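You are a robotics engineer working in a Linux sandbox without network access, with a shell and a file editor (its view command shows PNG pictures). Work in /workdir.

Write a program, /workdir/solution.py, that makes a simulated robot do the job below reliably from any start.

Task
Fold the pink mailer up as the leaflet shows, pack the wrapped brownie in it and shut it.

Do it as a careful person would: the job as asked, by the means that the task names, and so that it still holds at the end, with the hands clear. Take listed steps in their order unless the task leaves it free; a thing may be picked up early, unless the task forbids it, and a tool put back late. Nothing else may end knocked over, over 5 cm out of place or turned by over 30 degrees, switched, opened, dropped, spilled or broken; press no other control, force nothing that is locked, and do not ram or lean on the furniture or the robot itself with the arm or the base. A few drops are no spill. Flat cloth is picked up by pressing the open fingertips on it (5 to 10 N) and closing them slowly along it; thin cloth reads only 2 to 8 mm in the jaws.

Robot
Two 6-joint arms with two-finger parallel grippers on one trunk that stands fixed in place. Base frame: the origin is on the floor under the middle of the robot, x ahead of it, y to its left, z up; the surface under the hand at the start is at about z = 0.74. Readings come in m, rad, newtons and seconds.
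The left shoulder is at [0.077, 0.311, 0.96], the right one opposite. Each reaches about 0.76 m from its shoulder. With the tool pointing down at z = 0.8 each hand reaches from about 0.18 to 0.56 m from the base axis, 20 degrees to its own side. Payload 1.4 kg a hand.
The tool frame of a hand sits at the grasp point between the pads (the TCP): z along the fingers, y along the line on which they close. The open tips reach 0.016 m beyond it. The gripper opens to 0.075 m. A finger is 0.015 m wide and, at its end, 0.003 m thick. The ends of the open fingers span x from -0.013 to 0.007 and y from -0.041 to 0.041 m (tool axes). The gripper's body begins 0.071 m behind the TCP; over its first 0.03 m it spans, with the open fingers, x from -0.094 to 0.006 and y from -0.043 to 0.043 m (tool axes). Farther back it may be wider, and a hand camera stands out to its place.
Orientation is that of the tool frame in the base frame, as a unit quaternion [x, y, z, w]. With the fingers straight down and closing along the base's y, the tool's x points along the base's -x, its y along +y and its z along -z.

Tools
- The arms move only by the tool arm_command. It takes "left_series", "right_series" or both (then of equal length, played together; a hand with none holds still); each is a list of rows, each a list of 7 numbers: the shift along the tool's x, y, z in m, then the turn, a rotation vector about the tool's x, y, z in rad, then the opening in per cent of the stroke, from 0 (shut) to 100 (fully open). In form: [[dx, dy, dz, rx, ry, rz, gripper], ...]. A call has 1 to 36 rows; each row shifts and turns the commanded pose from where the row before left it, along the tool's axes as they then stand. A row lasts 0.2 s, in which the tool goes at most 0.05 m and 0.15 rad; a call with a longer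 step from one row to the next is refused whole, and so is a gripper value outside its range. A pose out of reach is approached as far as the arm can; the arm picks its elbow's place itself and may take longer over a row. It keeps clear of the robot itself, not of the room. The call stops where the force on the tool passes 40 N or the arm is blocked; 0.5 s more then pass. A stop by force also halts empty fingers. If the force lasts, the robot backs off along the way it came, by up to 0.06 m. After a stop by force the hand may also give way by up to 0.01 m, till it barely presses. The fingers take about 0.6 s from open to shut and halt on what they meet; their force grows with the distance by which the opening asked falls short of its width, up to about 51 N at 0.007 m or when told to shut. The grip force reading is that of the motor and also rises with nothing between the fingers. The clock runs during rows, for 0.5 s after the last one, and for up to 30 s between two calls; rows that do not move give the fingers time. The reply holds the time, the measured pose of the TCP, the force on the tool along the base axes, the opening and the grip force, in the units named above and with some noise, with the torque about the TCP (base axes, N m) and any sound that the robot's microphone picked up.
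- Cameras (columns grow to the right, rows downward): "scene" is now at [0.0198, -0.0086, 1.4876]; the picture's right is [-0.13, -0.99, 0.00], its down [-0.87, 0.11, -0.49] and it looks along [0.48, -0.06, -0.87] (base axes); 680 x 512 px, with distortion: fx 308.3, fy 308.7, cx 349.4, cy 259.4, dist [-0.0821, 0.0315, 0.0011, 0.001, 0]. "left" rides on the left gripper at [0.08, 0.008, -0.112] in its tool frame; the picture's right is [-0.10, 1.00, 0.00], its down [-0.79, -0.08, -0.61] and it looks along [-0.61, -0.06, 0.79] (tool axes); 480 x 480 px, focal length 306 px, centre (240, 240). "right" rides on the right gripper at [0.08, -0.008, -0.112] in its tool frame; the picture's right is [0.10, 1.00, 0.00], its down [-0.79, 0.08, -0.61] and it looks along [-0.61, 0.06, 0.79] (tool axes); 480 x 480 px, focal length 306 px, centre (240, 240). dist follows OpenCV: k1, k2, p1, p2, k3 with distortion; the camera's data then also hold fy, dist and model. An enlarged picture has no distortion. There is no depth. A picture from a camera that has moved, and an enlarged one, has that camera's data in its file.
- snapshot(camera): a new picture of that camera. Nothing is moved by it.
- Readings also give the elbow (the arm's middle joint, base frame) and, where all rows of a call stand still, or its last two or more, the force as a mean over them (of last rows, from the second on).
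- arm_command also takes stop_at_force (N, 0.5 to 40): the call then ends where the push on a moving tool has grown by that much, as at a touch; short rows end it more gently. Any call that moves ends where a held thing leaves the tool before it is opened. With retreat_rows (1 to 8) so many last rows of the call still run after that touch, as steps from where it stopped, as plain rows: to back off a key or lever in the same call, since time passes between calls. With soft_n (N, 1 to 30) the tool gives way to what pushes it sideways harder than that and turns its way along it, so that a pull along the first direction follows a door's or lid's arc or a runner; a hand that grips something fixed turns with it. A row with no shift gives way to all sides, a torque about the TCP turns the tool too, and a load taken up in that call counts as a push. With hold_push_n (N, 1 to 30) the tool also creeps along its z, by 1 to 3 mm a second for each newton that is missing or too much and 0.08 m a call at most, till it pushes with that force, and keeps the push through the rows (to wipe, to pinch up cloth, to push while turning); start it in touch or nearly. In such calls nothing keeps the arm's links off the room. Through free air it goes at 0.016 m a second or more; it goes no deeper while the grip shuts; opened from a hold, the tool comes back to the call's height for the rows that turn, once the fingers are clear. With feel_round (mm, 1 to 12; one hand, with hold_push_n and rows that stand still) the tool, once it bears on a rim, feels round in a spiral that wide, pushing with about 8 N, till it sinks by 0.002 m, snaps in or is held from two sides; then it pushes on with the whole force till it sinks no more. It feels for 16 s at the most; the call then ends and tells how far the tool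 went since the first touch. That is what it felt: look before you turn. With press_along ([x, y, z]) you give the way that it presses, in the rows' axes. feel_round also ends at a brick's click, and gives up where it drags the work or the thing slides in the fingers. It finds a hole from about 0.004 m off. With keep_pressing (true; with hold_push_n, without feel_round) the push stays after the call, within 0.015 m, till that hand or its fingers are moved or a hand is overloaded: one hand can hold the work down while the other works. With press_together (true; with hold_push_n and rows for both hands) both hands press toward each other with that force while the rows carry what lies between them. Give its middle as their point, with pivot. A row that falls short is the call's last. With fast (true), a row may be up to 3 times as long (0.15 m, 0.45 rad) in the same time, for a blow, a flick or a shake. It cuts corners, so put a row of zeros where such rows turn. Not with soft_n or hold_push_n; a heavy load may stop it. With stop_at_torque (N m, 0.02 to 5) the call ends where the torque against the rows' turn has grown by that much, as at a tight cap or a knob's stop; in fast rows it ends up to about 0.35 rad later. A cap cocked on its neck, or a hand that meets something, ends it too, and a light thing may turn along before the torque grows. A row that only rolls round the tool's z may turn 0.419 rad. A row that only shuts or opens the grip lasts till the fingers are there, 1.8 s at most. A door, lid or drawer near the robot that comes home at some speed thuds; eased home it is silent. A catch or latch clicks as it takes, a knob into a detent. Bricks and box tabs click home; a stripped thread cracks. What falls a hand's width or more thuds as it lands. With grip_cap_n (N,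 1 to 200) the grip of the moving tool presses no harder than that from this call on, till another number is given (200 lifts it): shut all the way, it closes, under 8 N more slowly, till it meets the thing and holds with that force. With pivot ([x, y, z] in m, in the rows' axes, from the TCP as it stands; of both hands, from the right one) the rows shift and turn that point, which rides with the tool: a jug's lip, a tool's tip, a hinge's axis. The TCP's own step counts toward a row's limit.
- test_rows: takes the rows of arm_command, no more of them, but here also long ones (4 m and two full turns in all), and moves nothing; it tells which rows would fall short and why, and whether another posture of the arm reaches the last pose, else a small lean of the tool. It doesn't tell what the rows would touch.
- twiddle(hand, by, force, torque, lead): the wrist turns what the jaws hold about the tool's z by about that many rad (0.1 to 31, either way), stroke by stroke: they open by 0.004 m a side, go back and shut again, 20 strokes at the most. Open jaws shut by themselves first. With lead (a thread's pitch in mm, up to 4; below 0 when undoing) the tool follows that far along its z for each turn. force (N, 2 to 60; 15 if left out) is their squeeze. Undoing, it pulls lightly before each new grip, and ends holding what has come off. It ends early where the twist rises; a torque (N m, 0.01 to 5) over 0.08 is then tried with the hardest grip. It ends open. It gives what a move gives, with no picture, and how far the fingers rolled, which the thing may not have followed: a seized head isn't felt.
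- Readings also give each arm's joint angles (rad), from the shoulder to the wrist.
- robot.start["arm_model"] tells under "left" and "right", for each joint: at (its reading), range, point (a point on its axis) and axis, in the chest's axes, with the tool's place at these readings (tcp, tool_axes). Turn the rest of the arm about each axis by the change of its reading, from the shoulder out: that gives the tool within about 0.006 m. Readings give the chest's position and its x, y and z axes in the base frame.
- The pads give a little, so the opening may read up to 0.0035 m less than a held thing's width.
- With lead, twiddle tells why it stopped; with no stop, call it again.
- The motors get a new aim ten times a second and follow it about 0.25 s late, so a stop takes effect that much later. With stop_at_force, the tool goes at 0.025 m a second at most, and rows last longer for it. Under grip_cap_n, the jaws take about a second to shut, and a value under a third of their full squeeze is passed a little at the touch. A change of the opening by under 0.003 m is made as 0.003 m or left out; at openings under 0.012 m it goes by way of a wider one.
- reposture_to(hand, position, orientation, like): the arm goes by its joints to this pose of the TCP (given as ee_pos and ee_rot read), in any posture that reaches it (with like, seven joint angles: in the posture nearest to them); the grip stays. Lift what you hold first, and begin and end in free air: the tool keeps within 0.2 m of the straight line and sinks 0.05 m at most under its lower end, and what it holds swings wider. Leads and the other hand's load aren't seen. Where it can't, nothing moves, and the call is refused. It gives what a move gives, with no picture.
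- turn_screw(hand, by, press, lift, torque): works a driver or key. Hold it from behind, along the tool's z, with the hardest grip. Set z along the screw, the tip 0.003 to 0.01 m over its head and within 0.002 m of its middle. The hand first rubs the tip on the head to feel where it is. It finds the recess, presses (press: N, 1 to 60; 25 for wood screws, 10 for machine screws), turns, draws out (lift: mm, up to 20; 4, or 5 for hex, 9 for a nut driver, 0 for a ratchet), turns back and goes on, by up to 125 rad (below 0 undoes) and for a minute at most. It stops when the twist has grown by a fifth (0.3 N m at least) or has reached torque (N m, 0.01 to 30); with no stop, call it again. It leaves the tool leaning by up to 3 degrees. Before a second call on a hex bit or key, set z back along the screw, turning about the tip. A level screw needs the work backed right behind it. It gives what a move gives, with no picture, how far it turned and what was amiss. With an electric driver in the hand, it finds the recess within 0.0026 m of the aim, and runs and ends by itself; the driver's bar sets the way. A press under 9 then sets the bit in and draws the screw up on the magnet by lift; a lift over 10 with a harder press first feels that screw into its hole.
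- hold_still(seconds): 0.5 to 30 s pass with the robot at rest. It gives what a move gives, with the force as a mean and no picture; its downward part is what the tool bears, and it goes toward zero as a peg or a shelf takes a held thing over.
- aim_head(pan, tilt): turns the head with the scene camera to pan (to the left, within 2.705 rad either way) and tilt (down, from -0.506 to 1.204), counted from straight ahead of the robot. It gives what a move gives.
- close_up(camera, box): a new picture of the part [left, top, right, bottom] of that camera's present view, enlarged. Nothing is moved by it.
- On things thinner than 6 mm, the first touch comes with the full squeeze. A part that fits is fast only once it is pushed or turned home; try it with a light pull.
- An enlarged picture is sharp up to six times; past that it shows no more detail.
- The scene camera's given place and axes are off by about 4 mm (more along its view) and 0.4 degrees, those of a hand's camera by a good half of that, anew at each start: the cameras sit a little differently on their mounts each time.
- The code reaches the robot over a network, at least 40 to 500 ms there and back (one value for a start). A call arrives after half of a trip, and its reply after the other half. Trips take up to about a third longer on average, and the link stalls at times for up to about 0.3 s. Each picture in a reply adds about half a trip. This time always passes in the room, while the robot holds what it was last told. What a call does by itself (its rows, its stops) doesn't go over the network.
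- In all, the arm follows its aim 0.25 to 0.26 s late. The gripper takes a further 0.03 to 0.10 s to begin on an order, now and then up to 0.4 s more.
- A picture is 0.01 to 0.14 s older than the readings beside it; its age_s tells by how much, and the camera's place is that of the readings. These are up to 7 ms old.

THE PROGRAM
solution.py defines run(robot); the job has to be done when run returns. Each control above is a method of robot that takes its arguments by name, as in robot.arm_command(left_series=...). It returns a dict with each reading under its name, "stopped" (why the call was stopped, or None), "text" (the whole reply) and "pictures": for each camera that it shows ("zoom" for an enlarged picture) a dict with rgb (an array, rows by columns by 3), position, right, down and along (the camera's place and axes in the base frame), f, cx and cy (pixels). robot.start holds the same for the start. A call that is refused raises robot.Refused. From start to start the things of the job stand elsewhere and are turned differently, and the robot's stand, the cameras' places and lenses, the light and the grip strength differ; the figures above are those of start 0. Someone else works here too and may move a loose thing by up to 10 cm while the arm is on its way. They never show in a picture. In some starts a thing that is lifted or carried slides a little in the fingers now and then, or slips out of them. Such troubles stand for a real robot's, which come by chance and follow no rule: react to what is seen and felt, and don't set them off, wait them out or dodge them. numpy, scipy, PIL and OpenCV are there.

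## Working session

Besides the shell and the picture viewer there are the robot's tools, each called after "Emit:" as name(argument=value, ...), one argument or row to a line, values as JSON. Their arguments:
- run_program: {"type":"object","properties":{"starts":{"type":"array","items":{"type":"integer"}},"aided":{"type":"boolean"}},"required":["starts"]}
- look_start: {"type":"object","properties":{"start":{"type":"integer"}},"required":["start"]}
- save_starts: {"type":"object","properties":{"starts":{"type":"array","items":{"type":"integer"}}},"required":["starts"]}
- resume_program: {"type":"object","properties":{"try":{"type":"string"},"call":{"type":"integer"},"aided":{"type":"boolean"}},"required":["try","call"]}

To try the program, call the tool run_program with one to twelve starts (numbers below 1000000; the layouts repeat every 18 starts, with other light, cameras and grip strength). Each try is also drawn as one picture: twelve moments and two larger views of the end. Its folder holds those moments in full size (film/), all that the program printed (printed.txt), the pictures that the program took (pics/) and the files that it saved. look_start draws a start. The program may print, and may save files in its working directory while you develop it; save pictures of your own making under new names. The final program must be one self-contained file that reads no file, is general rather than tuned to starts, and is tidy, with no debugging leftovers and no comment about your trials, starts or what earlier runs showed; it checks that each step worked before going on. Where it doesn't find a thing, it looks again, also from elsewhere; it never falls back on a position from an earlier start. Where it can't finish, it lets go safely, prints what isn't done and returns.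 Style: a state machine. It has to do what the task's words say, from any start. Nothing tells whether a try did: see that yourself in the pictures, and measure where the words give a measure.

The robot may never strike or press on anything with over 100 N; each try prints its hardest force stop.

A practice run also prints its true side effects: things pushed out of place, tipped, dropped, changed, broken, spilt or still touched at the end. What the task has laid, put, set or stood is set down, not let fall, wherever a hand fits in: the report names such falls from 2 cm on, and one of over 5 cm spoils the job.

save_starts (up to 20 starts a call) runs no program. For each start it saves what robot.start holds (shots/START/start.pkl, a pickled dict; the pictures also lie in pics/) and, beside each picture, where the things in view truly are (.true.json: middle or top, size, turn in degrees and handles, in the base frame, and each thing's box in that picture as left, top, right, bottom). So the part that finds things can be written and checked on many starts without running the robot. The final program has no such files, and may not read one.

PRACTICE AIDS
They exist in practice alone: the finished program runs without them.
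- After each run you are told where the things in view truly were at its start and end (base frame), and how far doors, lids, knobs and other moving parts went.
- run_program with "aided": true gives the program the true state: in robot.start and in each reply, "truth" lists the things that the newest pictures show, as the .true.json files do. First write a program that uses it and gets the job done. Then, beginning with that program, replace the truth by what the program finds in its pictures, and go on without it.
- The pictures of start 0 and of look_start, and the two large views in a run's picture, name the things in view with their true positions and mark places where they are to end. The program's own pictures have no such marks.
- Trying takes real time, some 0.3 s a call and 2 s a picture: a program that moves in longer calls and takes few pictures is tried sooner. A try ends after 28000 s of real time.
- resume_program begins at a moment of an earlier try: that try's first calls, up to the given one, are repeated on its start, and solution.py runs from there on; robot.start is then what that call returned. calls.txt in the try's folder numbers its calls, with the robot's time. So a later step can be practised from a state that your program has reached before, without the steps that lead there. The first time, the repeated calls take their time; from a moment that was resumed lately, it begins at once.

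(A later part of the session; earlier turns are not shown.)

```bash
cd /workdir && cat src/f_states*
```

```text
# --------------------------------------------------------------- the states

class Job(Bench):
    """The state machine. Each state does one step, checks it, and returns the next state."""

    def __init__(self, robot):
        super().__init__(robot)
        self.state, self.failed, self.setbacks = self.find_things, None, 0
        self.spot = None                              # where the brownie waits
        self.creased = self.packed = False

    def run(self):
        while self.state:
            self.advance()

    def advance(self):
        try:
            self.state = self.state()
        except Exception as trouble:                  # whatever went wrong, the hands have to let go safely
            print(f"{self.state.__name__}: {trouble}")
            self.failed, self.setbacks = self.state.__name__, self.setbacks + 1
            self.state = self.recover if self.setbacks < SETBACKS else self.give_up if self.setbacks < SETBACKS + 2 else None

    def find_things(self):
        """Find the flat blank and the brownie, and see what else stands on the table."""
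        self.park(*self.hands.both)
        self.look_for("mailer", self.eyes.find_mailer)
        self.eyes.true_up()
        self.eyes.measure()
        self.look_for("brownie", self.eyes.find_brownie)
        self.eyes.map_table()
        return self.clear_brownie

    def brownie_spot(self):
        """A place for the brownie that is clear of the blank's way and of the hands' work: its own, if that will do."""
        goal = self.short_of_leaflet(FLAT_PLACE) if self.mailer["back"] < 30 else WORK_PLACE
        way = [shape for x in np.linspace(self.mailer.x, goal, 9) for shape in outlines(on_table(x), self.mailer.angles)]
        room = self.eyes.table.room(way)
        spots = [np.array([x, y, SQUARE]) for x in np.arange(0.5, 0.551, 0.01) for y in np.arange(-0.36, -0.179, 0.01)]

        def cost(x):
            corners = block(on_table(x), 0.1, 0.06, 0)
            return 5 * max(0, 0.03 - room(corners)) + np.linalg.norm(x[:2] - (0.52, -0.225))

        own, best = self.eyes.brownie, min(spots, key=cost)
        corners = block(on_table(own), *BROWNIE)
        aside = corners[:, 0].min() > 0.466 and corners[:, 1].max() < -0.135 and own[1] < max(-0.215, best[1] + 0.02)
        return own if aside and room(corners) > 0.008 else best

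    def clear_brownie(self):
        """Move the brownie out of the way, if it is in it."""
        self.look_for("brownie", self.eyes.find_brownie)
        self.spot = self.brownie_spot()
        if self.spot is self.eyes.brownie:
            return self.square_up
        if not self.right.known:
            require(self.calibrate([self.right], VIEWS[:5]), "the right hand's camera did not agree with the scene")
            return self.clear_brownie
        for _ in range(2):
            self.take_brownie((0, 12, -15, -28))
            self.set_brownie(self.spot, 0.012)
            self.park(self.right)
            require(self.eyes.brownie_near(self.spot), "the brownie is not where it was put")
            if np.linalg.norm((self.eyes.brownie - self.spot)[:2]) < 0.022:
                break
        self.eyes.measure()
        return self.square_up

    def square_up(self):
        """Slide the blank square in front of the robot, and calibrate both arms on it."""
        if self.creased and self.mailer["back"] > LIFTED:
            return self.bend_front
        self.drag_to(self.short_of_leaflet(FLAT_PLACE))
        if self.mailer["back"] > LIFTED:
            return self.raise_back
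        if min(self.left.known, self.right.known) < 6:
            self.park(*self.hands.both)
            self.eyes.measure()
            require(self.calibrate(self.hands.both, VIEWS), "the hands' cameras did not agree with the scene")
        return self.lift_wing

    def lift_wing(self):
        """Bend the left wing up, to get a finger under the lid."""
        if self.mailer["left wing"] > 9:
            return self.lift_lid
        self.hold_down(self.right, (50, 172), (12, 14, 0), 22)
        self.scoop(self.left, "wing", (126, 174), 3.8)
        self.leave(self.right, (20, -20, 40))
        return self.lift_lid

    def lift_lid(self):
        """Slide an open finger under the wing and the lid, and bend the back wall so that it stays off the table."""
        arm, holder, lean = self.left, self.right, (70, 0, 0)

        def step(angle, force):
            angles = {"back": angle}
            point = on("lid", (60, ramp(angle, [0, 70], [175, 150]), -2), angles)
            return Step(self.at(arm, np.maximum(point, (-999, -999, 3)), lean, OPEN), 10, OPEN,
                        self.along(arm, turned("lid", (0, 0, force), angles)))

        x = self.mailer.x[0]                          # the nearer the blank lies, the more the holder has to keep off the trunk
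        self.hold_down(holder, (45, ramp(x, [0.3, 0.335], [12, -20])), (35, ramp(x, [0.255, 0.34], [-5, 25]), 90), 22, 45)
        self.go(arm, Step(self.at(arm, (150, 175, 30), lean, OPEN), grip=OPEN))
        self.place(arm, Step(self.at(arm, (136, 175, 3.5), lean, OPEN), 10))
        self.go(arm, Step(self.at(arm, (100, 175, 3), lean, OPEN), 6, push=self.along(arm, -X)),
                Step(step(0, 0).pose, 4, push=self.along(arm, -2.5 * X)))
        self.go(arm, *[step(angle, 2.5) for angle in np.linspace(0, 72, 13)[1:]],
                *[step(angle, max(0, angle - 35) / 25) for angle in np.linspace(72, 18, 7)[1:]])
        self.leave(arm, (100, -20, 5))
        self.leave(holder, (0, 0, 30))
        self.eyes.measure({"back": 33})
        require(self.mailer["back"] > LIFTED, "the lid did not come up")
        return self.raise_back

    def raise_back(self):
        """Swing the back wall so far over, and press it so, that it springs back only to upright."""
        arm, holder = self.left, self.right
        off_trunk = np.array([ramp(self.mailer.x[0], [0.275, 0.32], marks) for marks in ((-22, -5), (14, 0))])

        def step(angle, share=1.0):
            angles = {"back": angle, "lid": share * ramp(angle, [100, 125], [5, 0])}
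            point = on("lid", (ramp(angle, [30, 120], [62, 50]), ramp(angle, [0, 90, 130], [168, 150, 106]), -4), angles)
            lean = ramp(angle, [0, 15, 50, 110], [57, 68, 72, 50]), *ramp(angle, [90, 130], [0, 1]) * off_trunk
            downward = ramp(angle, [50, 90, 120, 140, 155], [0, 0.5, 0.5, 0.28, 0.18])     # this keeps the blank from sliding
            push = turned("lid", (0, -downward, 1), angles) * share * ramp(angle, [100, 130, 140, 155], [1.3, 3.1, 3.8, 28])
            return Step(self.at(arm, point, lean), 12, 0, self.along(arm, push))

        self.hold_down(holder, (128, -15), edge_on(48, ramp(self.mailer.x[0], [0.25, 0.31], [-12, 0])), 19, 33)
        now = self.mailer["back"]
        entry = step(max(now - 14, 12), 0)
        self.go(arm, Step(self.beside(arm, entry.pose, (100, -25, 0)), 25, 0))
        self.glide(arm, entry)
        self.go(arm, *[step(angle, ramp(angle - now, [0, 30], [0, 1])) for angle in np.linspace(now - 7, 140, 22)[1:]])
        self.go(arm, *map(step, (143, 143, 146, 146, 149, 149, 152, 152)), *[step(155)] * 20)
        self.go(arm, step(155, 0.4), *[step(angle, ramp(angle, [85, 125], [0, 1])) for angle in np.linspace(140, 66, 13)])
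        self.leave(arm, (110, 0, 0))
        self.leave(holder, (30, 0, 50))
        self.go(arm, Step(self.at(arm, (200, 0, 100), (45, 0, 0)), 30))
        self.eyes.measure({"back": 90, "left back ear": -22, "right back ear": -22})
        short = 5 if self.failed == "raise_back" else 1.5      # what a second go leaves is made up in set_back
        require(self.mailer["back"] > UPRIGHT - short, "the back wall does not stay up")
        self.creased = True
        return self.bend_front

    def bend_front(self):
        """Get a finger under the front wall by way of its ear, and bend the wall so that it stays off the table."""
        arm, holder, lean = self.right, self.left, (65, 0, 0)
        self.drag_to(WORK_PLACE)
        self.go(holder, *[Step(self.at(holder, point, (45, 0, 90)), 25, 0) for point in ((175, -45, 80), (40, -45, 60))])
        self.hold_down(holder, (30, -18), (45, 0, 90), 22, 30)
        if self.mailer["front"] > LIFTED:
            return self.raise_front

        def step(angle, share=1.0):
            point = np.maximum(on("front", (70, -106, -2), {"front": angle}), (-999, -999, 3))
            push = turned("front", (0, 0, share * ramp(angle, [0, 10], [0, 6.5])), {"front": angle})
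            lean = ramp(angle, [0, 15, 60], [65, 68, 62]), 0, ramp(angle, [15, 60], [0, -20])
            return Step(self.at(arm, point, lean, OPEN), 8, OPEN, self.along(arm, push))

        self.scoop(arm, "front ear", (137.4, -80), 1.1)
        self.go(arm, Step(self.at(arm, (158, -95, 30), lean, OPEN), grip=OPEN))
        self.place(arm, Step(self.at(arm, (146, -95, 4), lean, OPEN), 10))
        self.go(arm, Step(self.at(arm, (92, -106, 3), lean, OPEN), 6, push=self.along(arm, -X)))
        self.go(arm, Step(self.at(arm, (72, -106, 3), lean, OPEN), 4, push=self.along(arm, -4 * X)))
        self.go(arm, *map(step, np.linspace(0, 30, 7)[1:]))
        self.hands.move({arm: [step(angle) for angle in np.linspace(30, 62, 6)[1:]],
                         holder: [Step(push=self.along(holder, (0, -3, -22)), rows=4)]})
        self.go(arm, *[step(angle, max(0, angle - 30) / 32) for angle in np.linspace(62, 20, 5)[1:]])
        self.leave(arm, (90, 0, 25))
        self.eyes.measure({"front": 27, "right front ear": 17})
        require(self.mailer["front"] > LIFTED, "the front wall does not stay off the table")
        if apply(inv(self.mailer.frame), holder.tip[:3, 3])[1] < -0.033:      # it has slid into the wall's way
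            self.go(holder, Step(holder.tip, rows=3), Step(shifted(holder.tip, 0.015 * Z), 8))
            self.hold_down(holder, (30, -18), (45, 0, 90), 22, 22)
        return self.raise_front

    def raise_front(self):
        """Close the right hand on the front wall, so that it holds it upright."""
        arm = self.right

        def step(angle):
            u, v, w = on("front", (44, -114.5, 0), {"front": angle})
            gap = np.clip(-v - 45, 0, OPEN) if angle < 90 else 7
            return Step(self.at(arm, (u, v - 2 * (angle == 90), max(w - 26, 7)), ON_WALL, -gap), 8, gap,
                        self.along(arm, Y * ramp(angle, [15, 30, 70, 90], [0, 4, 3, 0])))

        first = np.clip(self.mailer["front"] - 15, 15, 45)
        entry = self.beside(arm, step(first).pose, (0, -7, 0))
        self.hands.move({arm: [Step(self.beside(arm, entry, (60, 0, 70)), 25, OPEN)],
                         self.left: [Step(push=self.along(self.left, (0, -3, -18)), rows=2)]})
        self.glide(arm, Step(entry, 8, step(first).grip))
        self.go(arm, *map(step, np.linspace(first, 60, 7)))
        self.go(arm, *map(step, (70, 80, 90)), Step(rows=2))
        self.hands.grip(arm, 0)
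        self.go(arm, Step(push=-6 * Z, rows=2))
        require(1.2 < arm.gap < 5, "the front wall is not between the fingers")
        self.leave(self.left, (70, -12, 70))
        self.go(self.left, Step(self.at(self.left, (190, -30, 80), (50, 0, 30)), 25))
        self.eyes.measure({"back": self.mailer["back"], "front": 89})
        require(self.mailer["front"] > 78, "the front wall is not upright")
        self.slide_back(arm)
        return self.fold_left_ears

    def fold_left_ears(self):
        """Fold them in, and take the front wall over from the right hand."""
        self.fold_ears(self.left)
        self.pinch(self.left, (40, -56.5, 32), ON_WALL, 36)
        self.go(self.left, Step(push=-6 * Z, rows=2))
        self.let_go(self.right, 30)
        self.go(self.right, Step(self.at(self.right, (190, -40, 100), (50, 0, 30)), 25))
        self.eyes.measure({"back": self.mailer["back"], "front": 89})
        require(self.mailer["front"] > 78, "the front wall is not upright")
        return self.fold_right_ears

    def fold_right_ears(self):
        self.fold_ears(self.right)
        return self.set_back

    def set_back(self):
        """Stand the back wall so that its ears pass under the side wall's top, and the side wall passes the wing."""
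        arm, aim = self.right, UPRIGHT

        def about_lid(angle):
            return self.at(arm, on("lid", (66, 150, 1.5), {"back": angle}), (65, 1, min(angle, 90)))

        if abs(self.mailer["back"] - UPRIGHT) > 2:
            entry = about_lid(self.mailer["back"] - 2)
            self.go(arm, Step(self.beside(arm, backed(entry, 100), (0, -4, 0)), 25, 60))
            self.glide(arm, Step(entry, 15))
            for _ in range(4):
                self.place(arm, Step(about_lid(aim), 8))
                self.hands.grip(arm, 0, GENTLE)
                self.hands.grip(arm, 30)
                self.eyes.measure({"back": UPRIGHT})
                aim += np.clip(UPRIGHT - self.mailer["back"], -6, 6)
                if abs(self.mailer["back"] - UPRIGHT) < 2:
                    break
            self.go(arm, Step(self.beside(arm, backed(arm.goal, 90), (0, 0, 0))))
        self.go(arm, Step(self.at(arm, (200, -10, 110), (40, 20, 20)), 25))
        self.eyes.measure({name: self.mailer[name] for name in ("back", "front", "right wing")})
        require(self.walls_up, "the walls do not stand upright")
        return self.fold_right_side

    def fold_right_side(self):
        """Roll the side wall, lock it, and take the box over by it."""
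        arm = self.right
        self.roll_side(arm, self.left)
        self.lock_side(arm)
        self.go(arm, Step(self.at(arm, (85, 5, 22), (0, 38, 0)), 6), Step(rows=2))
        self.hands.grip(arm, 0)
        self.go(arm, Step(push=-5 * Z, rows=2))
        self.let_go(self.left, 30)
        return self.flatten_wing

    def flatten_wing(self):
        """Bend the left wing back again, out of the side wall's way."""
        arm = self.left

        def step(angle, force):
            angles = {"back": self.mailer["back"], "right wing": angle}
            return Step(self.at(arm, on("right wing", (113, 176, 9), angles), (ramp(angle, [10, 50], [35, 5]), 35, 0)), 8, 0,
                        self.along(arm, turned("right wing", (0, 0, -force), angles)))

        if self.right.grip or self.right.gap < 5:
            self.pinch(self.right, (85, 5, 22), (0, 38, 0), 30)
            self.go(self.right, Step(push=-5 * Z, rows=2))
        for last in (-26, -34, -42, None):
            self.go(arm, Step(self.at(arm, (190, -20, 110), (35, 35, 0)), 25, 0))
            self.eyes.measure({name: self.mailer[name] for name in ("back", "left wing", "left front ear", "left back ear")})
            if self.mailer["left wing"] < 2.5:
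                return self.fold_left_side
            require(last, "the wing does not bend back")
            first = self.mailer["left wing"] + 22
            clear = self.beside(arm, step(first, 0).pose, (20, -35, 10))
            self.go(arm, Step(clear, 25), step(first, 0))
            self.go(arm, *[step(angle, ramp(first - angle, [20, 35], [0, 1.6])) for angle in np.linspace(first, last, 9)[1:]])
            self.go(arm, Step(self.beside(arm, step(20, 0).pose, (15, -10, 0)), 12))
            self.mailer.angles["left wing"] = 0

    def fold_left_side(self):
        """Roll the other side wall and lock it. Let go, and see that both stay."""
        if self.mailer["left outer"] < 20:
            self.fold_ears(self.left)
        self.roll_side(self.left, self.right)
        self.lock_side(self.left)
        for arm in self.hands.both:
            self.let_go(arm, 24, 80)
            self.go(arm, Step(self.at(arm, (200, -30, 130), (30, 15, 60)), 25))
            self.eyes.measure({arm.name + " outer": 90})
            require(self.mailer[arm.name + " outer"] > 80, "a side wall has sprung open")
            if arm is self.left:
                self.slide_back(self.right)
        return self.pack

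    def brownie_inside(self):
        return (np.abs(apply(inv(self.mailer.frame), np.r_[self.eyes.brownie[:2], TABLE_Z])[:2]) < (0.04, 0.035)).all()

    def pack(self):
        """Set the brownie in the middle of the box's floor, where the wings pass it."""
        arm, lean = self.right, (12, 18, 90)
        self.fetch_box()
        self.park(arm)
        self.look_for("brownie", self.eyes.find_brownie)
        if not self.brownie_inside():
            self.take_brownie((12,))
            self.go(arm, Step(shifted(arm.goal, 0.015 * Z), 10), Step(self.at(arm, (215, -10, 35), lean), 15))
            self.eyes.measure()
            require(self.holds_brownie, "the brownie slipped")
            self.go(arm, Step(self.at(arm, (170, -15, 95), lean)), Step(self.at(arm, (4, -8, 92), lean)))
            u = 4 + self.brownie_slide()
            self.place(arm, Step(self.at(arm, (u, -8, 92), lean), 10), Step(self.at(arm, (u, 13, 26), lean), 10))
            u = 4 + self.brownie_slide()
            self.go(arm, Step(self.at(arm, (u, 13, 26), lean), 5), Step(self.at(arm, (u, 14, 18), lean), 3), Step(rows=2))
            self.hands.grip(arm, 59, GENTLE)
            self.go(arm, Step(self.at(arm, (u, -8, 92), lean), 15), Step(self.at(arm, (170, -30, 120), (20, 10, 90)), 25))
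            self.hands.grip(arm, 59)
            self.eyes.measure()
            require(self.eyes.brownie_near(self.mailer.x) and self.brownie_inside(), "the brownie is not in the box")
        self.packed = True
        return self.fold_wings

    def fold_wings(self):
        """Fold them in, each while the other hand holds the box. The left hand keeps its wing and the lid."""
        left, right = self.hands.both
        by_wall = self.mailer["left wing"] > 20       # a wing that is already bent bars the way to the lid
        self.fetch_box()
        self.go(left, Step(self.at(left, (170, 0, 140), (45, 0, 90)), 25, 38))
        if by_wall:
            self.pinch(left, (40, -56.5, 36), ON_WALL, 30)
            self.go(left, Step(push=-6 * Z, rows=2))
        else:
            self.pinch(left, (50, 56.5, 115), ON_LID, 38)
        self.go(right, Step(self.at(right, (170, 0, 140), (45, 0, 90)), 25, 8))
        self.eyes.measure()
        self.squeeze_wing(right)
        if by_wall:
            self.let_go(left, 30)
            self.go(left, Step(self.at(left, (170, 0, 140), (45, 0, 90)), 25))
        else:
            self.hands.grip(left, 9)
            self.go(left, Step(self.at(left, (140, 57, 135), ON_LID)))
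        self.squeeze_wing(left)
        self.release_wing(right)
        self.eyes.measure({"right wing": 103})
        require(self.mailer["right wing"] > 82, "the right wing does not stay in")
        self.slide_back(left)
        return self.fold_tuck

    def fold_tuck(self):
        """Fold the tuck over with the right hand, which keeps it there."""
        arm, holder = self.right, self.left

        def push(stages, force):
            return self.bear_on(arm, lambda t, force: self.on_tuck(arm, 0, t, force * min(1, t / 12)), stages, force, 14,
                                lambda t: {holder: [Step(push=self.along(holder, 3 * max(0, np.cos(t * DEG)) * Y), rows=3)]})

        for _ in range(3):
            entry = self.on_tuck(arm, 0, min(self.mailer["tuck"], 0) - 18, 0)
            self.go(arm, Step(self.at(arm, (150, 60, 190), (50, 3, 90)), 25, 30), Step(self.beside(arm, entry.pose, (120, 0, -5))))
            self.glide(arm, entry)
            force = push([(0, 8, 16, 24), (32, 40, 48)], 4)
            self.eyes.measure({"tuck": 48})           # the box gives way to the push
            if not self.eyes.tuck_hidden():
                push([(56, 64, 72), (80, 88, 96), (104, 112)], force)
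                require(self.lag(arm) < 18, "the tuck did not fold")
                return self.shut_lid
            self.go(holder, Step(rows=2))
            self.leave(arm, (140, 0, 0))
            self.eyes.measure({"tuck": 20})
        raise Trouble("the finger slips over the tuck's edge")

    def shut_lid(self):
        """Swing the lid down by its folded tuck, so that it enters behind the front wall, and press it home."""
        arm, holder, lean = self.right, self.left, (55, -2, 0)
        self.release_wing(holder)
        self.mailer.angles["tuck"] = 114
        self.eyes.measure({"left wing": 103})
        require(self.mailer["left wing"] > 80, "the left wing does not stay in")
        self.go(holder, Step(self.at(holder, (150, 85, 100), (55, 0, 45)), grip=0), Step(self.at(holder, (110, 90, 40), lean)),
                Step(self.at(holder, (10, 76, 12), lean)))
        self.place(holder, Step(self.at(holder, (10, 64.5, 6), lean), 6))
        self.go(holder, Step(self.at(holder, (10, 64.5, 2), lean), 3, push=-10 * Z, rows=3))
        self.eyes.measure()
        self.bear_on(arm, lambda lid, force: self.on_tuck(arm, lid, 114, 4.8, force), [(5, 10, 15), (20, 24, 27)], 3, 6, within=5)
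        self.hands.grip(arm, 0, 7)
        require(25 < arm.gap < 47 and self.lag(arm) < 14, "the lid and its tuck are not between the fingers")
        held = inv(self.lid_at(27)) @ arm.tip

        def swing(lid, force):
            return Step(self.lid_at(lid) @ held, 6, push=self.lid_at(lid)[:3, :3] @ (0, -4, force))

        self.go(arm, *[swing(27, 1.5)] * 2)
        force = self.bear_on(arm, swing, [(32, 37, 42, 47, 52), (57, 62), (66, 70)], 1.5, 6, within=4)
        require(self.lag(arm) < 14 and arm.gap > 18, "the tuck did not go in")
        arm.grip = arm.gap
        self.go(arm, self.on_lid(arm, 73, 25, 50, force), self.on_lid(arm, 76, 5, 60, min(force, 4)))
        self.hands.grip(arm, 60)
        self.go(arm, self.on_lid(arm, 90, 5, 60, 6), self.on_lid(arm, 90, 5, 60, 12), Step(push=-12 * Z, rows=3))
        self.leave(arm, (30, 0, 70))
        self.leave(holder, (90, 30, 40))
        return self.check_shut

    def check_shut(self):
        """See that the lid stays shut with the hands clear. This ends the job."""
        self.park(*self.hands.both)
        self.measure_lid()
        require(self.mailer["lid"] > 86, "the lid is not shut")
        print("The brownie is packed and the mailer is shut.")

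    def free_hands(self, *arms):
        """Set down what is held, let go, and get clear."""
        for arm in self.hands.both:
            arm.goal, arm.push = arm.tip, np.zeros(3)
        self.hands.move({arm: [Step(rows=2)] for arm in self.hands.both})
        if self.holds_brownie:
            self.set_brownie(self.spot, max(0.012, self.right.goal[2, 3] - TABLE_Z))
        for arm in sorted(arms, key=lambda arm: arm.grip == 0 and arm.gap > 1.2):      # a hand that holds the box goes last
            if arm.goal[2, 3] < TABLE_Z + 0.25 and abs(arm.goal[1, 3] - self.mailer.x[1]) < 0.27:
                self.let_go(arm, min(arm.gap + 18, OPEN), 80)
            self.park(arm)

    def recover(self):
        """Let go, see how far the job has got, and take it up from there."""
        def sides(arm, **others):
            return [{**side(arm, shape), **others} for shape in (FLAT, RAISED, CURLED, LOCKED)]

        def standing(*names):
            return {name: self.mailer[name] for name in names}

        left, right = self.hands.both
        holds_front = self.failed in ("fold_right_ears", "set_back", "fold_right_side") and 1.2 < left.gap < 5
        if holds_front and self.mailer["right outer"] < 85:
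            self.free_hands(right)
            self.go(left, Step(push=-6 * Z, rows=2))
            self.eyes.measure(*sides(right, **standing("front", "back")))
            self.eyes.measure(standing("right front ear", "right back ear"))
            require(self.mailer["front"] > 80 > self.mailer["right outer"], "the side cannot be rolled again as it is")
            return self.fold_right_ears if self.mailer["right outer"] < 20 else self.set_back
        self.free_hands(left, right)
        if self.eyes.table is None:
            return self.find_things
        if self.packed:
            self.mailer.angles.update({name: min(self.mailer[name], 103) for name in ("left wing", "right wing")})
            self.measure_lid()
            return self.check_shut if self.mailer["lid"] > 86 else self.reopen_lid if self.mailer["lid"] > 8 else self.fold_wings
        if self.mailer["right outer"] > 85:
            self.eyes.measure(*sides(left))
            return self.pack if self.mailer["left outer"] > 80 else self.flatten_wing
        walls = {"front": min(self.mailer["front"], 50), **standing("back", "left wing")}
        self.eyes.measure(*(sides(right, **walls) if self.walls_up else [walls, {**walls, "back": 80}]))
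        if self.mailer["right outer"] > 80:
            return self.flatten_wing
        self.eyes.measure(standing(*(name for name in NAMES if "ear" in name)))
        return self.clear_brownie

    def reopen_lid(self):
        """Hold the box down by a corner, and push the lid back by its tuck, so far that it springs to upright."""
        arm, holder, lean = self.right, self.left, (65, 0, 0)

        def step(lid, force):
            angles = {"back": 90, "lid": lid, "tuck": min(self.mailer["tuck"], AJAR["tuck"])}
            point = on("tuck", (45, 255, 9), angles) - 8 * Z
            return Step(self.at(arm, point, (72, 0, 0)), 10, 0, self.along(arm, turned("lid", (0, 0.3 * force, -force), angles)))

        self.go(holder, Step(self.at(holder, (150, -47, 110), lean), 25, 0))
        self.glide(holder, Step(self.at(holder, (76, -47, 72), lean), 10))
        self.go(holder, Step(self.at(holder, (76, -47, 61), lean), 4), Step(push=-8 * Z, rows=2))
        for last in (-26, -33, -40):
            first = min(self.mailer["lid"] + 8, 62)
            self.go(arm, Step(self.beside(arm, step(first, 0).pose, (90, 0, 20)), 25, 0))
            self.glide(arm, step(first, 0))
            self.go(arm, *[step(lid, ramp(first - lid, [5, 20], [0, 1.2])) for lid in np.linspace(first, last, 12)[1:]])
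            self.go(arm, step(last + 14, 0.5), step(14, 0))
            self.leave(arm, (110, -20, 0))
            self.eyes.measure({"lid": 0, "tuck": self.mailer["tuck"]})
            if self.mailer["lid"] < 6:
                break
        self.leave(holder, (70, 0, 50))
        require(self.mailer["lid"] < 6, "the lid does not stay open")
        return self.fold_wings

    def give_up(self):
        """Tell what is not done, and let go."""
        done = {"fold the mailer up": self.mailer["left outer"] > 80, "pack the brownie": self.packed, "shut the mailer": False}
        print("Not done: " + ", ".join(step for step in done if not done[step]) + ".")
        self.free_hands(*self.hands.both)


def run(robot):
    Job(robot).run()
```

```bash
cd /workdir && cat src/e_job.py
```

```text
# ------------------------------------------------------------ working on it
# Places on the mailer are in mm and are given for the right hand; the left hand gets their mirror image.
# A hand's lean is (out, near, spin) in degrees: its body leans out to its own side and near to the robot,
# and spin turns its camera from the robot's side to its own side.

SQUARE = -90 * DEG
FLAT_PLACE = np.array([0.33, 0, SQUARE])              # here the hands reach the flat lid
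WORK_PLACE = np.array([0.39, 0, SQUARE])              # and here they have room in front of the front wall
# Place and lean of the hand for each calibration picture.
VIEWS = [((70, -20, 150), (10, 10, 0)), ((60, 20, 90), (0, 0, 70)), ((90, 30, 70), (45, 0, 0)), ((-10, 0, 90), (25, 0, 90)),
         ((120, 0, 90), (20, 0, -40)), ((30, -60, 80), (10, -15, 10)), ((40, -70, 110), (35, 35, -20)),
         ((110, -60, 70), (50, -10, 40)), ((20, 40, 100), (15, 30, 30)), ((0, -50, 70), (5, 0, 0))]
# Spots at which a finger can press on the flat blank.
PRESS_SPOTS = {name: [(u * MM, v * MM, CARD) for u in range(-190, 191, 10) for v in range(-100, 261, 10)
                      if cv2.pointPolygonTest(np.float32(outline), (u, v), True) > 12] for name, (*_, outline) in PANELS.items()}
SLIDING = 0.38                                        # friction of the card on the table
GENTLE = 4                                            # N of grip that leave no dent in the brownie
WEIGHT = 1.0                                          # N, of the brownie
LOCKED, CURLED, RAISED, FLAT = (90, 81, 99), (48, 50, 48), (45, 8, 8), (0, 0, 0)      # the three creases of a side wall
SHUT, AJAR = {"lid": 90, "tuck": 90}, {"lid": 50, "tuck": 56}
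ON_WALL, ON_LID = (38, 0, 90), (60, 0, 90)            # leans for pinching the front wall and the standing lid
LIFTED = 18                                           # degrees of a wall at which a finger gets under it
UPRIGHT = 88                                          # degrees of the back wall at which a side wall rolls freely
SETBACKS = 12
ramp = np.interp


def leaning(arm, out, near, spin):
    return rot(X * arm.side * out * DEG) @ rot(-Y * near * DEG) @ rot(Z * arm.side * spin * DEG) @ facing(-Z, -X)


def edge_on(out, near):
    """This lean, spun so that the finger's end lies level: a corner of it would dig into the card."""
    return out, near, -np.arctan2(np.sin(near * DEG), np.tan(out * DEG)) / DEG


def on(name, point, angles):
    """Where a point of the flat blank goes when the creases are folded so."""
    return apply(fold(angles)[name], np.array(point) * MM) / MM


def turned(name, direction, angles):
    return fold(angles)[name][:3, :3] @ np.array(direction, float)


def side(arm, angles):
    return {f"{arm.name} {crease}": angle for crease, angle in zip(("outer", "top", "inner"), angles)}


def backed(T, distance):
    return T @ pose(-Z * distance * MM)


class Bench:
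    """The robot at the table, and the small skills that the job's steps are made of."""

    def __init__(self, robot):
        self.robot, self.hands, self.eyes = robot, Hands(robot), Eyes(robot)
        self.left, self.right = self.hands.both
        self.in_hand = None                           # the brownie's pose in the right hand

    @property
    def mailer(self):
        return self.eyes.mailer

    @property
    def walls_up(self):
        return min(self.mailer["back"], self.mailer["front"]) > 82.5

    def at(self, arm, point, lean, gap=0):
        """Pose with a finger's end at this point: the outer finger of this gap, or the inner one of a gap below 0."""
        place = pose(np.array(point) * [arm.side, 1, 1] * MM, rot(-Z * SQUARE) @ leaning(arm, *lean))
        return self.mailer.frame @ place @ pose(Y * arm.side * gap / 2 * MM)

    def along(self, arm, direction):
        return self.mailer.frame[:3, :3] @ (np.array(direction, float) * [arm.side, 1, 1])

    def beside(self, arm, T, shift):
        """T, shifted in the mailer's axes, and swung to point as much more ahead as the wrist needs."""
        T = shifted(T, self.along(arm, shift) * MM)
        swung = (turn_about(T[:3, 3], -Z * arm.side * swing * DEG) @ T for swing in range(0, 31, 5))
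        return next((S for S in swung if arm.solve(S) is not None), T)

    def lag(self, arm):
        """By how many mm the fingertips have fallen short of their goal."""
        return np.linalg.norm(arm.goal[:3, 3] - arm.tip[:3, 3]) / MM

    def go(self, arm, *steps):
        self.hands.move({arm: list(steps)})

    def glide(self, arm, *steps):
        self.hands.glide({arm: list(steps)})

    def place(self, arm, *steps):
        self.hands.place({arm: list(steps)})

    def leave(self, arm, shift):
        """Stop pushing and move off."""
        self.go(arm, Step(rows=2), Step(self.beside(arm, arm.goal, shift)))

    def let_go(self, arm, opening, distance=90):
        """Stop pushing, open, and draw back along the fingers, as far as the arm can."""
        self.go(arm, Step(arm.tip, rows=2))
        self.hands.grip(arm, opening)
        ends = (backed(arm.goal, back) for back in range(distance, 0, -15))
        self.go(arm, Step(next((T for T in ends if arm.nearest(T, arm.q) is not None), None)))

    def park(self, *arms, out=0.33):
        """Move out sideways, then to where the hands hide nothing."""
        paths = {}
        for arm in arms:
            x, y, z = arm.goal[:3, 3]
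            aside = pose([min(x, 0.45), -arm.side * max(-arm.side * y, 0.22), max(z, TABLE_Z + 0.13)], leaning(arm, 20, 15, 0))
            rest = pose([0.27, -out * arm.side, TABLE_Z + 0.19], leaning(arm, 0, 0, 0))
            paths[arm] = [Step(aside, 25), Step(rest, 35)] if z < TABLE_Z + 0.18 else [Step(rest, 35)]
        self.hands.move(paths)

    def look_for(self, what, find):
        """Look ahead, then with the head turned and the hands drawn aside, till find() has it."""
        for pan in (0, -0.35, 0.35, 0):
            self.eyes.face(pan)
            found = find()
            if pan:
                self.eyes.face()
            if found:
                return
            self.park(*self.hands.both, out=0.44 if pan <= 0 else 0.33)
        raise Trouble(f"the {what} is not to be seen")

    def hand_picture(self, arm):
        """A picture of this hand's camera, with that camera's true pose."""
        picture = Picture(self.robot.snapshot(camera=arm.name)["pictures"][arm.name], gripper=True)
        arm.refine(arm.q, picture.pose @ inv(arm.mount), 30)
        picture.pose = arm.camera
        return picture

    def measure_lid(self):
        """See how the lid and its tuck stand. That takes a look from the side, through the right hand's camera."""
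        guesses = {"lid": 0, "tuck": min(self.mailer["tuck"], AJAR["tuck"])}, AJAR, SHUT
        self.eyes.measure(*guesses)
        self.glide(self.right, Step(self.at(self.right, (145, 0, 215), (44, 0, 90)), 25, OPEN), Step())
        picture = self.hand_picture(self.right)
        self.park(self.right)
        fits = [Mailer(self.mailer.x, {**self.mailer.angles, **guess}) for guess in guesses]
        for fit in fits:
            fit.fit(picture, ["lid", "tuck"], (8, 5))
        best = max(fits, key=lambda fit: fit.met - fit.wrong)
        require(best.met > 0.4, "the lid cannot be made out")
        self.mailer.angles.update({name: best[name] for name in SHUT})

    def hold_down(self, arm, point, lean, force, above=60):
        """Press the flat card onto the table with shut fingers."""
        self.go(arm, Step(self.at(arm, (*point, above), lean), 30, 0))
        self.glide(arm, Step(self.at(arm, (*point, 11), lean), 15))
        self.go(arm, Step(self.at(arm, (*point, 3), lean), 4), Step(push=-force * Z, rows=2))
        require(self.eyes.measure({"back": self.mailer["back"]}) < 0.018, "the mailer is not where it was")

    def pinch(self, arm, point, lean, opening):
        """Take a standing panel between the fingers."""
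        target = self.at(arm, point, lean)
        self.go(arm, Step(backed(target, 85), 25, opening))
        self.glide(arm, Step(target, 15))
        self.hands.grip(arm, 0)
        require(arm.gap > 1.2, "the fingers missed the card")

    def calibrate(self, arms, views):
        """Learn the arms' errors from their own cameras' views of the flat blank; tells whether it lay still."""
        middle = on_table([np.clip(self.mailer.x[0], 0.34, 0.4), np.clip(self.mailer.x[1], -0.05, 0.1), SQUARE])
        before = {arm: arm.terms for arm in arms}
        for arm in arms:
            seen, ends = [], ([], [])
            for point, lean in views:
                target = pose(apply(middle, np.array(point) * [arm.side, 1, 1] * MM), leaning(arm, *lean))
                if not arm.reaches(target):
                    continue
                self.glide(arm, Step(target, 25, OPEN), Step())
                picture = self.hand_picture(arm)
                camera = self.mailer.locate_camera(picture, 0.01, 0.1, (40, 30, 20, 14, 8, 5, 3, 3))
                if camera is not None and np.linalg.norm(camera[:3, 3] - picture.pose[:3, 3]) < 0.035:
                    seen.append((arm.q, arm.way, camera))
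                    arm.calibrate(seen)
                for found, corner in zip(ends, TIP_CORNERS):
                    found.append(finger_end(picture, picture.pixels(apply(inv(arm.mount), corner))))
            arm.find_tips(picture, [[end for end in found if end is not None] for found in ends])
            arm.known = len(seen) if seen and arm.calibrate(seen) < 0.002 else 0
            self.park(arm)
        if self.eyes.measure() > 0.002:
            for arm in arms:
                arm.terms, arm.known = before[arm], 0
                arm.goal = arm.tip
        return all(arm.known >= 0.6 * len(views) for arm in arms)

    def short_of_leaflet(self, x):
        """This place for the blank, or as much nearer the robot as keeps a lying lid off what stands behind."""
        if self.mailer["back"] >= 30:
            return x
        room, edge = self.eyes.table.room(), RIM[RIM_PANEL == NAMES.index("tuck")]
        places = [x - X * back for back in np.arange(0, 0.06, 0.003)]
        return next((p for p in places if room(apply(on_table(p), edge)) > 0.006), places[-1])

    def drag_to(self, target):
        """Slide and turn the blank, stage by stage, under a finger of each hand."""
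        for _ in range(10):
            miss = target - self.mailer.x
            miss[2] = (miss[2] + np.pi) % (2 * np.pi) - np.pi
            if (np.abs(miss) < [0.009, 0.015, 5.5 * DEG]).all():
                return
            goal = self.mailer.x + miss / max(1, abs(miss[2]) / (28 * DEG), np.linalg.norm(miss[:2]) / 0.16)
            self.drag(self.short_of_leaflet(goal))
            self.eyes.measure()
        raise Trouble("the blank does not follow the fingers")

    def drag(self, goal, force=12):
        """One stroke of both hands, pressing on the flat card, that takes the mailer to this place."""
        def pressing(arm, point):
            lean = ramp(-point[1] * arm.side, [0.14, 0.38], [42, 12]), ramp(point[0], [0.28, 0.34, 0.5], [-12, 0, 20])
            return pose(point, leaning(arm, *edge_on(*lean)))

        start, end, half = (on_table(x) for x in (self.mailer.x, goal, (self.mailer.x + goal) / 2))
        moves = fold(self.mailer.angles)
        spots = np.array([spot for name, spots in PRESS_SPOTS.items() if moves[name][2, 2] > 0.99 for spot in spots])
        strokes = {}
        for arm in self.hands.both:
            ideal = [np.clip(half[0, 3] - 0.01, 0.31, 0.42), min(half[1, 3] - 0.145 * arm.side, 0.36), TABLE_Z]
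            for spot in sorted(spots, key=lambda spot: np.linalg.norm(apply(half, spot) - ideal)):
                strokes[arm] = [pressing(arm, apply(frame, spot)) for frame in (start, end)]
                if all(arm.reaches(T) and T[0, 3] > 0.285 for T in strokes[arm]):
                    break
            else:
                raise Trouble("the blank is out of reach")
        self.hands.move({arm: [Step(backed(a, 70), 30, 0)] for arm, (a, _) in strokes.items()})
        self.hands.glide({arm: [Step(shifted(a, 0.01 * Z), 15)] for arm, (a, _) in strokes.items()})
        self.hands.move({arm: [Step(a, 4), Step(push=-force * Z, rows=2)] for arm, (a, _) in strokes.items()})
        rows = int(max(np.linalg.norm(b[:3, 3] - a[:3, 3]) for a, b in strokes.values()) / 0.008) + 1
        paths = {}
        for arm, (a, b) in strokes.items():
            way = unit(b[:3, 3] - a[:3, 3] + 1e-9)
            pull, b = force * (SLIDING * way - Z), shifted(b, 0.004 * way)
            paths[arm] = [Step(push=pull, rows=2), Step(b, 8, push=pull, rows=rows), Step(push=-force * Z, rows=2),
                          Step(rows=2), Step(backed(b, 70))]
        self.hands.move(paths)
        self.mailer.x = np.array(goal)

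    def strayed(self, distance, degrees):
        """Whether the mailer is farther than this from where the work is done."""
        return (np.abs(self.mailer.x - WORK_PLACE) > [distance, 1.2 * distance, degrees * DEG]).any()

    def slide_back(self, arm):
        """Slide the box, which this hand holds, back to where the work is done, if it has strayed."""
        if self.strayed(0.009, 4):
            push, moved = arm.push, on_table(WORK_PLACE) @ inv(self.mailer.frame) @ arm.tip
            self.go(arm, Step(moved, 6, push=-Z), Step(push=-Z, rows=2), Step(push=push, rows=2))
            self.mailer.x = WORK_PLACE.copy()
            self.eyes.measure()

    def fetch_box(self):
        """Take the open box by a side wall and slide it back, if it has strayed far."""
        if self.strayed(0.02, 8):
            arm = self.left if self.mailer.x[1] > 0 else self.right
            self.pinch(arm, (85, -20, 40), (0, ramp(self.mailer.x[0], [0.3, 0.38], [15, 35]), 0), 34)
            self.slide_back(arm)
            self.let_go(arm, 24, 70)
            self.park(arm)

    def scoop(self, arm, name, edge, lift):
        """Push an open finger against a flat flap's edge, and bend the flap up with this force till it stays up."""
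        flap, own = "right " + name, f"{arm.name} {name}"

        def on_edge(angle, shift=(0, 0, 0)):
            return self.at(arm, on(flap, (*edge, 0.5), {flap: angle}) + shift - under * np.array([0.5, 0, 1]), lean, OPEN)

        def push(angle, inward, upward):
            return self.along(arm, turned(flap, (-inward, 0, upward), {flap: angle}))

        for more, down in ((0, 3.5), (1.5, 5), (0.5, 2), (2.5, 4), (1.5, 6), (3, 3)):
            if self.mailer[own] > 9:
                break
            now = max(self.mailer[own], 0)
            under = on(flap, (*edge, 0), {flap: now})[2]      # room for the finger's end under the edge
            lean = ramp(under, [1.5, 3], [10, 28]), ramp(self.mailer.x[0] + edge[1] * MM, [0.47, 0.52], [0, 8]), 0
            force = (5 + 1.3 * lift + more) * ramp(under, [1.5, 3], [1, 0.7])
            self.go(arm, Step(on_edge(now, (10, 0, 45)), 30, OPEN))
            self.place(arm, Step(on_edge(now, (6 + under, 0, 6.5)), 12))
            down = ramp(under, [1.5, 3], [down, 2])
            self.go(arm, Step(on_edge(now, (6 + under, 0, -0.5)), 3, push=-(down + 1) * Z, rows=3),
                    Step(on_edge(now, (-2, 0, -0.5)), 3, push=push(now, 1 + down / 2, -down)),
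                    Step(on_edge(now), 3, push=push(now, force, -down), rows=3), Step(push=push(now, force, -1.5)))
            self.go(arm, *[Step(on_edge(t), 10, push=push(t, force * ramp(t, [22, 43], [1, 0.65]), ramp(t - now, [0, 15], [0, lift])))
                           for t in np.linspace(now, 43, 7)[1:]])
            self.go(arm, Step(rows=2), Step(self.beside(arm, arm.goal, (20, 0, 12)), 10),
                    Step(self.at(arm, (edge[0] + 90, min(edge[1], 140), 80), (20, 15, 0), OPEN)))
            self.eyes.measure({own: 16})
        require(self.mailer[own] > 9, f"the {name} does not come up")

    def fold_ears(self, arm):
        for which in ("front", "back"):
            self.fold_ear(arm, which)

    def fold_ear(self, arm, which):
        """Fold an ear in, and so much farther that it springs back to about square."""
        name, ear = f"{arm.name} {which} ear", f"right {which} ear"

        def step(angle, force):
            angles = {"front": 90, "back": self.mailer["back"], ear: angle}
            if which == "back":
                lean = [ramp(angle, [-35, 20, 90, 135], marks) for marks in ((45, 45, 45, 15), (8, 30, 30, 45), (0, 0, 0, 30))]
            else:
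                lean = ramp(angle, [130, 165], [60, 65]), 3, 0
            point = on(ear, (123, 78 if which == "back" else -78, ramp(angle, [90, 165], [-4, -1])), angles)
            return Step(self.at(arm, point, lean), 12, 0, self.along(arm, turned(ear, (0, 0, force), angles)))

        for force in (1.1, 2, 3):
            if self.mailer[name] > 76:
                break
            first = min(self.mailer[name], 70) - 28
            near = self.beside(arm, step(first, 0).pose, (50, 0, 25))
            self.go(arm, Step(self.beside(arm, near, (20, -40 if which == "back" else 0, 15)), 25, 0), Step(near))
            self.glide(arm, step(first, 0))
            self.go(arm, *[step(angle, force) for angle in np.r_[np.linspace(first, 90, 9)[1:], np.linspace(90, 165, 7)[1:]]])
            self.go(arm, *[step(angle, max(0, angle - 90) / 70) for angle in np.linspace(165, 70, 7)[1:]])
            self.leave(arm, (70, 0, 30))
            self.eyes.measure({"back": self.mailer["back"], f"{arm.name} front ear": 88, name: 88})
        require(self.mailer[name] > 76, f"the {name} does not stay in")

    def get_under_side(self, arm, holder):
        """Tilt the box with the holding hand, so that shut fingers get under the flat side flap."""
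        name, lean, level = arm.name + " outer", (57, 15, 0), holder.goal
        self.go(arm, Step(self.at(arm, (235, -25, 40), lean), 25, 0))
        self.glide(arm, Step(self.at(arm, (228, -35, 4), lean), 10))
        tilt = turn_about(apply(self.mailer.frame, [-0.088 * arm.side, 0, 0]), -self.mailer.frame[:3, 1] * arm.side * 7 * DEG)
        self.go(holder, Step(rows=2), Step(shifted(tilt @ level, 0.003 * Z), 4, rows=4), Step(rows=2))
        self.go(arm, Step(self.at(arm, (185, -25, 4), lean), 8))
        self.go(holder, Step(level, 4, rows=4), Step(push=-5 * Z, rows=2))
        self.eyes.measure({"back": UPRIGHT, "front": 89, name: max(self.mailer[name], 8)})
        require(self.walls_up and holder.gap > 1.2, "the walls have slipped from the hand")
        require(self.mailer[name] > 3, "the side flap did not come up")

    def roll_side(self, arm, holder):
        """Raise a side wall and roll its inner half over the ears, between the open fingers."""
        def step(outer, over):
            top = ramp(over, [0, 26, 113, 159, 180], [0, 13, 99, 99, 70])
            angles = {"right outer": outer, "right top": top, "right inner": over - top}
            point = on("right inner", (ramp(over, [30, 90], [185, 199]), -5, -1.5), angles)
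            reach = point - on("right outer", (123.8, -5, -0.7), angles)      # from where the other finger bears
            out, gap = min(60, np.arctan2(reach[2], -reach[0]) / DEG), np.linalg.norm(reach)
            if over < 60:
                out, gap = ramp(outer, [0, 45], [57, 60]), ramp(outer + over, [40, 110], [0, 58])
            if out < -4:
                out, gap = -4, (60 - point[2]) * 0.07 - reach[0]
            point[2] = max(point[2], 4)
            push = turned("right inner", (0, 0, ramp(over, [10, 25, 90, 150, 165], [1.2, 3, 2.2, 2.2, 0])), angles)
            push = push * [ramp(over, [90, 115], [1, 0]), 1, 1] - Z * ramp(over, [105, 120, 150, 162], [0, 3, 3, 0])
            return Step(self.at(arm, point, (out, ramp(outer, [0, 60], [15, 30]), 0), -gap), 8, gap, self.along(arm, push))

        def raising(outer):
            if curl < 45:
                return step(outer, max(curl, min(8, outer / 2)))
            angles = {"right outer": outer}               # once it is curled, only the outer half is pushed
            point, lean = on("right outer", (126, -5, -1.5), angles), (ramp(outer, [50, 90], [62, 42]), 30, 0)
            push = turned("right outer", (0, 0, ramp(outer - first, [0, 20], [0, 4.5])), angles)
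            return Step(self.at(arm, point, lean, OPEN), 8, OPEN, self.along(arm, push))

        outer, top, inner = (self.mailer[name] for name in side(arm, LOCKED))
        first, curl = (0, 0) if outer < 20 else (outer - 14, max(top + inner - 15, 0))
        if outer < 20:
            self.get_under_side(arm, holder)
        else:
            entry = raising(first)
            self.go(arm, Step(backed(entry.pose, 70), 25, entry.grip))
            self.glide(arm, Step(entry.pose, 10, entry.grip))
        self.go(arm, *map(raising, np.linspace(first, 90, 10)), *[step(90, over) for over in range(20, 91, 10) if over > curl])
        self.go(arm, *[step(90, max(over, curl)) for over in range(100, 151, 10)])
        require(self.lag(arm) < 22, "the side wall does not roll over")
        self.go(arm, *[step(90, over) for over in (156, 162, 168, 174, 180, 180)])

    def lock_side(self, arm):
        """Clamp the rolled wall and rock the hand inward: that draws the inner half down, till its tabs click into the floor."""
        before, push = self.hands.clicks, self.along(arm, (5.5, 0, -10))
        for out in (5, 7, 0, 7, -2, 7):
            self.go(arm, Step(self.at(arm, (85, 2, 20), (out, 32, 0)), 6, min(arm.grip, 18), rows=2), Step(rows=2))
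            self.hands.grip(arm, 0)
            require(5 < arm.gap < 17, "the side wall is not between the fingers")
            rocked = turn_about(arm.tip[:3, 3], -self.mailer.frame[:3, 1] * arm.side * (out + 6) * DEG) @ arm.tip
            self.go(arm, Step(arm.tip, push=-10 * Z, rows=2), Step(rocked, 8, push=push), Step(push=push, rows=2))
            self.go(arm, Step(arm.tip, rows=2))
            self.hands.grip(arm, 20)
            if self.hands.clicks > before:
                self.mailer.angles.update(side(arm, LOCKED))
                return
        raise Trouble("the tabs did not click")

    def take_brownie(self, tilts):
        """Grip it gently, the hand tilted along it by one of these angles; returns its pose in the hand."""
        arm, place = self.right, on_table(self.eyes.brownie)
        ways = sorted((place, place @ pose(R=rot(Z * np.pi))), key=lambda T: -T[:2, 0].sum())      # the camera away from the box first
        for tilt, lying in itertools.product(tilts, ways):
            grasp = lying @ pose([-0.004, 0, 0.011], facing(-Z, -X) @ rot(-Y * tilt * DEG))
            if arm.reaches(grasp) and arm.reaches(backed(grasp, 70)):
                break
        else:
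            raise Trouble("the brownie is out of reach")
        self.place(arm, Step(backed(grasp, 75), 25, OPEN), Step(backed(grasp, 42), 15))
        turns = self.eyes.brownie[2] + np.arange(-24, 25, 4) * DEG
        score, x = match_brownie(self.hand_picture(arm), self.eyes.brownie, 0.12, 0.002, turns)
        off = x - self.eyes.brownie
        require(score > 0.45 and (np.abs(off) < [0.025, 0.025, 13 * DEG]).all(), "the brownie is not where it was")
        grasp, lying = (shifted(T, off * [1, 1, 0]) for T in (grasp, lying))      # the hand's own camera has the last word
        self.glide(arm, Step(backed(grasp, 40), 8), Step(grasp, 10))
        self.hands.grip(arm, 38, GENTLE)
        require(self.holds_brownie, "the fingers missed the brownie")
        self.in_hand, arm.load = inv(grasp) @ lying, WEIGHT

    @property
    def holds_brownie(self):
        return self.right.grip == 38 and 47 < self.right.gap < 58

    def brownie_slide(self):
        """By how many mm the held brownie has slid lengthwise in the fingers, away from the hand's camera."""
        require(self.holds_brownie, "the brownie slipped")
        picture = self.hand_picture(self.right)
        picture.pose = on_table(np.zeros(3)) @ inv(self.right.tip_from_camera @ self.in_hand)
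        score, x = match_brownie(picture, np.zeros(3), 0.11, 0.002, [0])
        return x[0] / MM if score > 0.4 and abs(x[1]) < 0.009 else 0

    def set_brownie(self, x, height):
        """Carry it at this height to x and set it down."""
        arm = self.right
        ends = [on_table(x + Z * turn) @ inv(self.in_hand) for turn in (0, np.pi)]
        end = min(ends, key=lambda T: (not arm.reaches(T), np.linalg.norm(gap6(arm.goal, T)[3:])))
        self.go(arm, Step(shifted(arm.goal, Z * (end[2, 3] + height - arm.goal[2, 3])), 8), Step(shifted(end, Z * height), 15))
        require(self.holds_brownie, "the brownie slipped")
        self.place(arm, Step(shifted(end, 0.004 * Z), 8))
        self.go(arm, Step(end, 3), Step(rows=2))
        self.hands.grip(arm, OPEN, GENTLE)
        self.go(arm, Step(backed(end, 70), 15))
        self.hands.grip(arm, OPEN)

    def bear_on(self, arm, step, stages, force, most, others=lambda value: {}, within=2.5):
        """Follow step(value, force) stage by stage, bearing on the card as hard as it needs; returns that force."""
        for values in stages:
            self.hands.move({arm: [step(value, force) for value in values], **others(values[-1])})
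            direction = unit(step(values[-1], 2).push - step(values[-1], 1).push)
            while True:
                behind = (arm.goal[:3, 3] - arm.tip[:3, 3]) @ direction
                more = 0.7 * arm.stiffness(direction) * behind
                if behind < within * MM or force == most:
                    force = float(np.clip(force + more, 0.5, most))
                    break
                force = min(force + max(more, 0.8), most)
                self.go(arm, *[step(values[-1], force)] * 2)
            require(behind < 0.015, "the card does not give way")
        return force

    def on_tuck(self, arm, lid, tuck, force, forward=0):
        """The near finger pushing on the tuck, and the far one, behind the lid, pushing that forward."""
        angles, lean = {"back": 90, "lid": lid, "tuck": tuck}, (42, ramp(tuck, [0, 112], [0, -6]), 90)
        depth = ramp(tuck, [20, 70], [262, 259]) - ramp(lid, [0, 15, 27], [0, 2, 5.5])
        point = on("tuck", (-15, depth, -ramp(tuck, [0, 30, 60, 90, 110], [9, 6, 4.5, 4, 3])), angles)
        gap = ramp(tuck, [0, 72, 96, 112], [30, 50, 50, 38.5])
        push = turned("tuck", force * Z, angles) + turned("lid", forward * Z, angles)
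        return Step(self.at(arm, point, lean, -gap), 8, gap, self.along(arm, push))

    def lid_at(self, lid):
        return self.mailer.frame @ fold({"back": 90, "lid": lid})["lid"]

    def on_lid(self, arm, lid, near, gap, force):
        """The far finger on the lid, near its front edge."""
        point = on("lid", (-15, 192, -3.5), {"back": 90, "lid": lid})
        return Step(self.at(arm, point, (42, near, 90), gap), 6, gap, force * self.lid_at(lid)[:3, 2])

    def squeeze_wing(self, arm):
        """Fold a wing right over onto the lid, so that it springs back to a little past square."""
        def step(angle):
            angles = {"back": 90, "right wing": angle}
            point = on("right wing", (ramp(angle, [90, 150], [116, 110]), 170, 0), angles) + Y * ramp(angle, [0, 70, 110], [4, 2.5, 0])
            gap = max(ramp(angle, [110, 140], [70, 58.5]) - point[1], 4)
            push = turned("right wing", (0, 0, ramp(angle, [0, 12], [0, 2.1])), angles)
            push *= ramp(angle, [140, 165], [1, 0]), ramp(angle, [110, 135], [1, 0]), 1
            return Step(self.at(arm, point, (ramp(angle, [60, 150], [60, 77]), 0, 90), -gap), 8, gap, self.along(arm, push))

        self.go(arm, Step(self.at(arm, (150, 60, 135), ON_LID), grip=8), Step(self.at(arm, (145, 72, 130), ON_LID)))
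        self.glide(arm, step(-12))
        self.mailer.angles[arm.name + " wing"] = 103
        self.go(arm, *map(step, np.linspace(0, 90, 10)))
        self.go(arm, *map(step, np.linspace(100, 165, 8)))
        self.hands.grip(arm, 0)
        require(4 < arm.gap < 12, f"the {arm.name} wing is not between the fingers")
        self.mailer.angles[arm.name + " wing"] = 172

    def release_wing(self, arm):
        """Let the wing spring up between the opening fingers, and draw off sideways."""
        self.hands.grip(arm, 12)
        self.go(arm, Step(self.at(arm, (46, 60, 114), (75, 0, 90), 73), 8, 73), Step(rows=3),
                Step(self.at(arm, (100, 62, 122), (68, 0, 90), 73), 12), Step(self.at(arm, (150, 58, 130), ON_LID, 73)))
        self.mailer.angles[arm.name + " wing"] = 103
```

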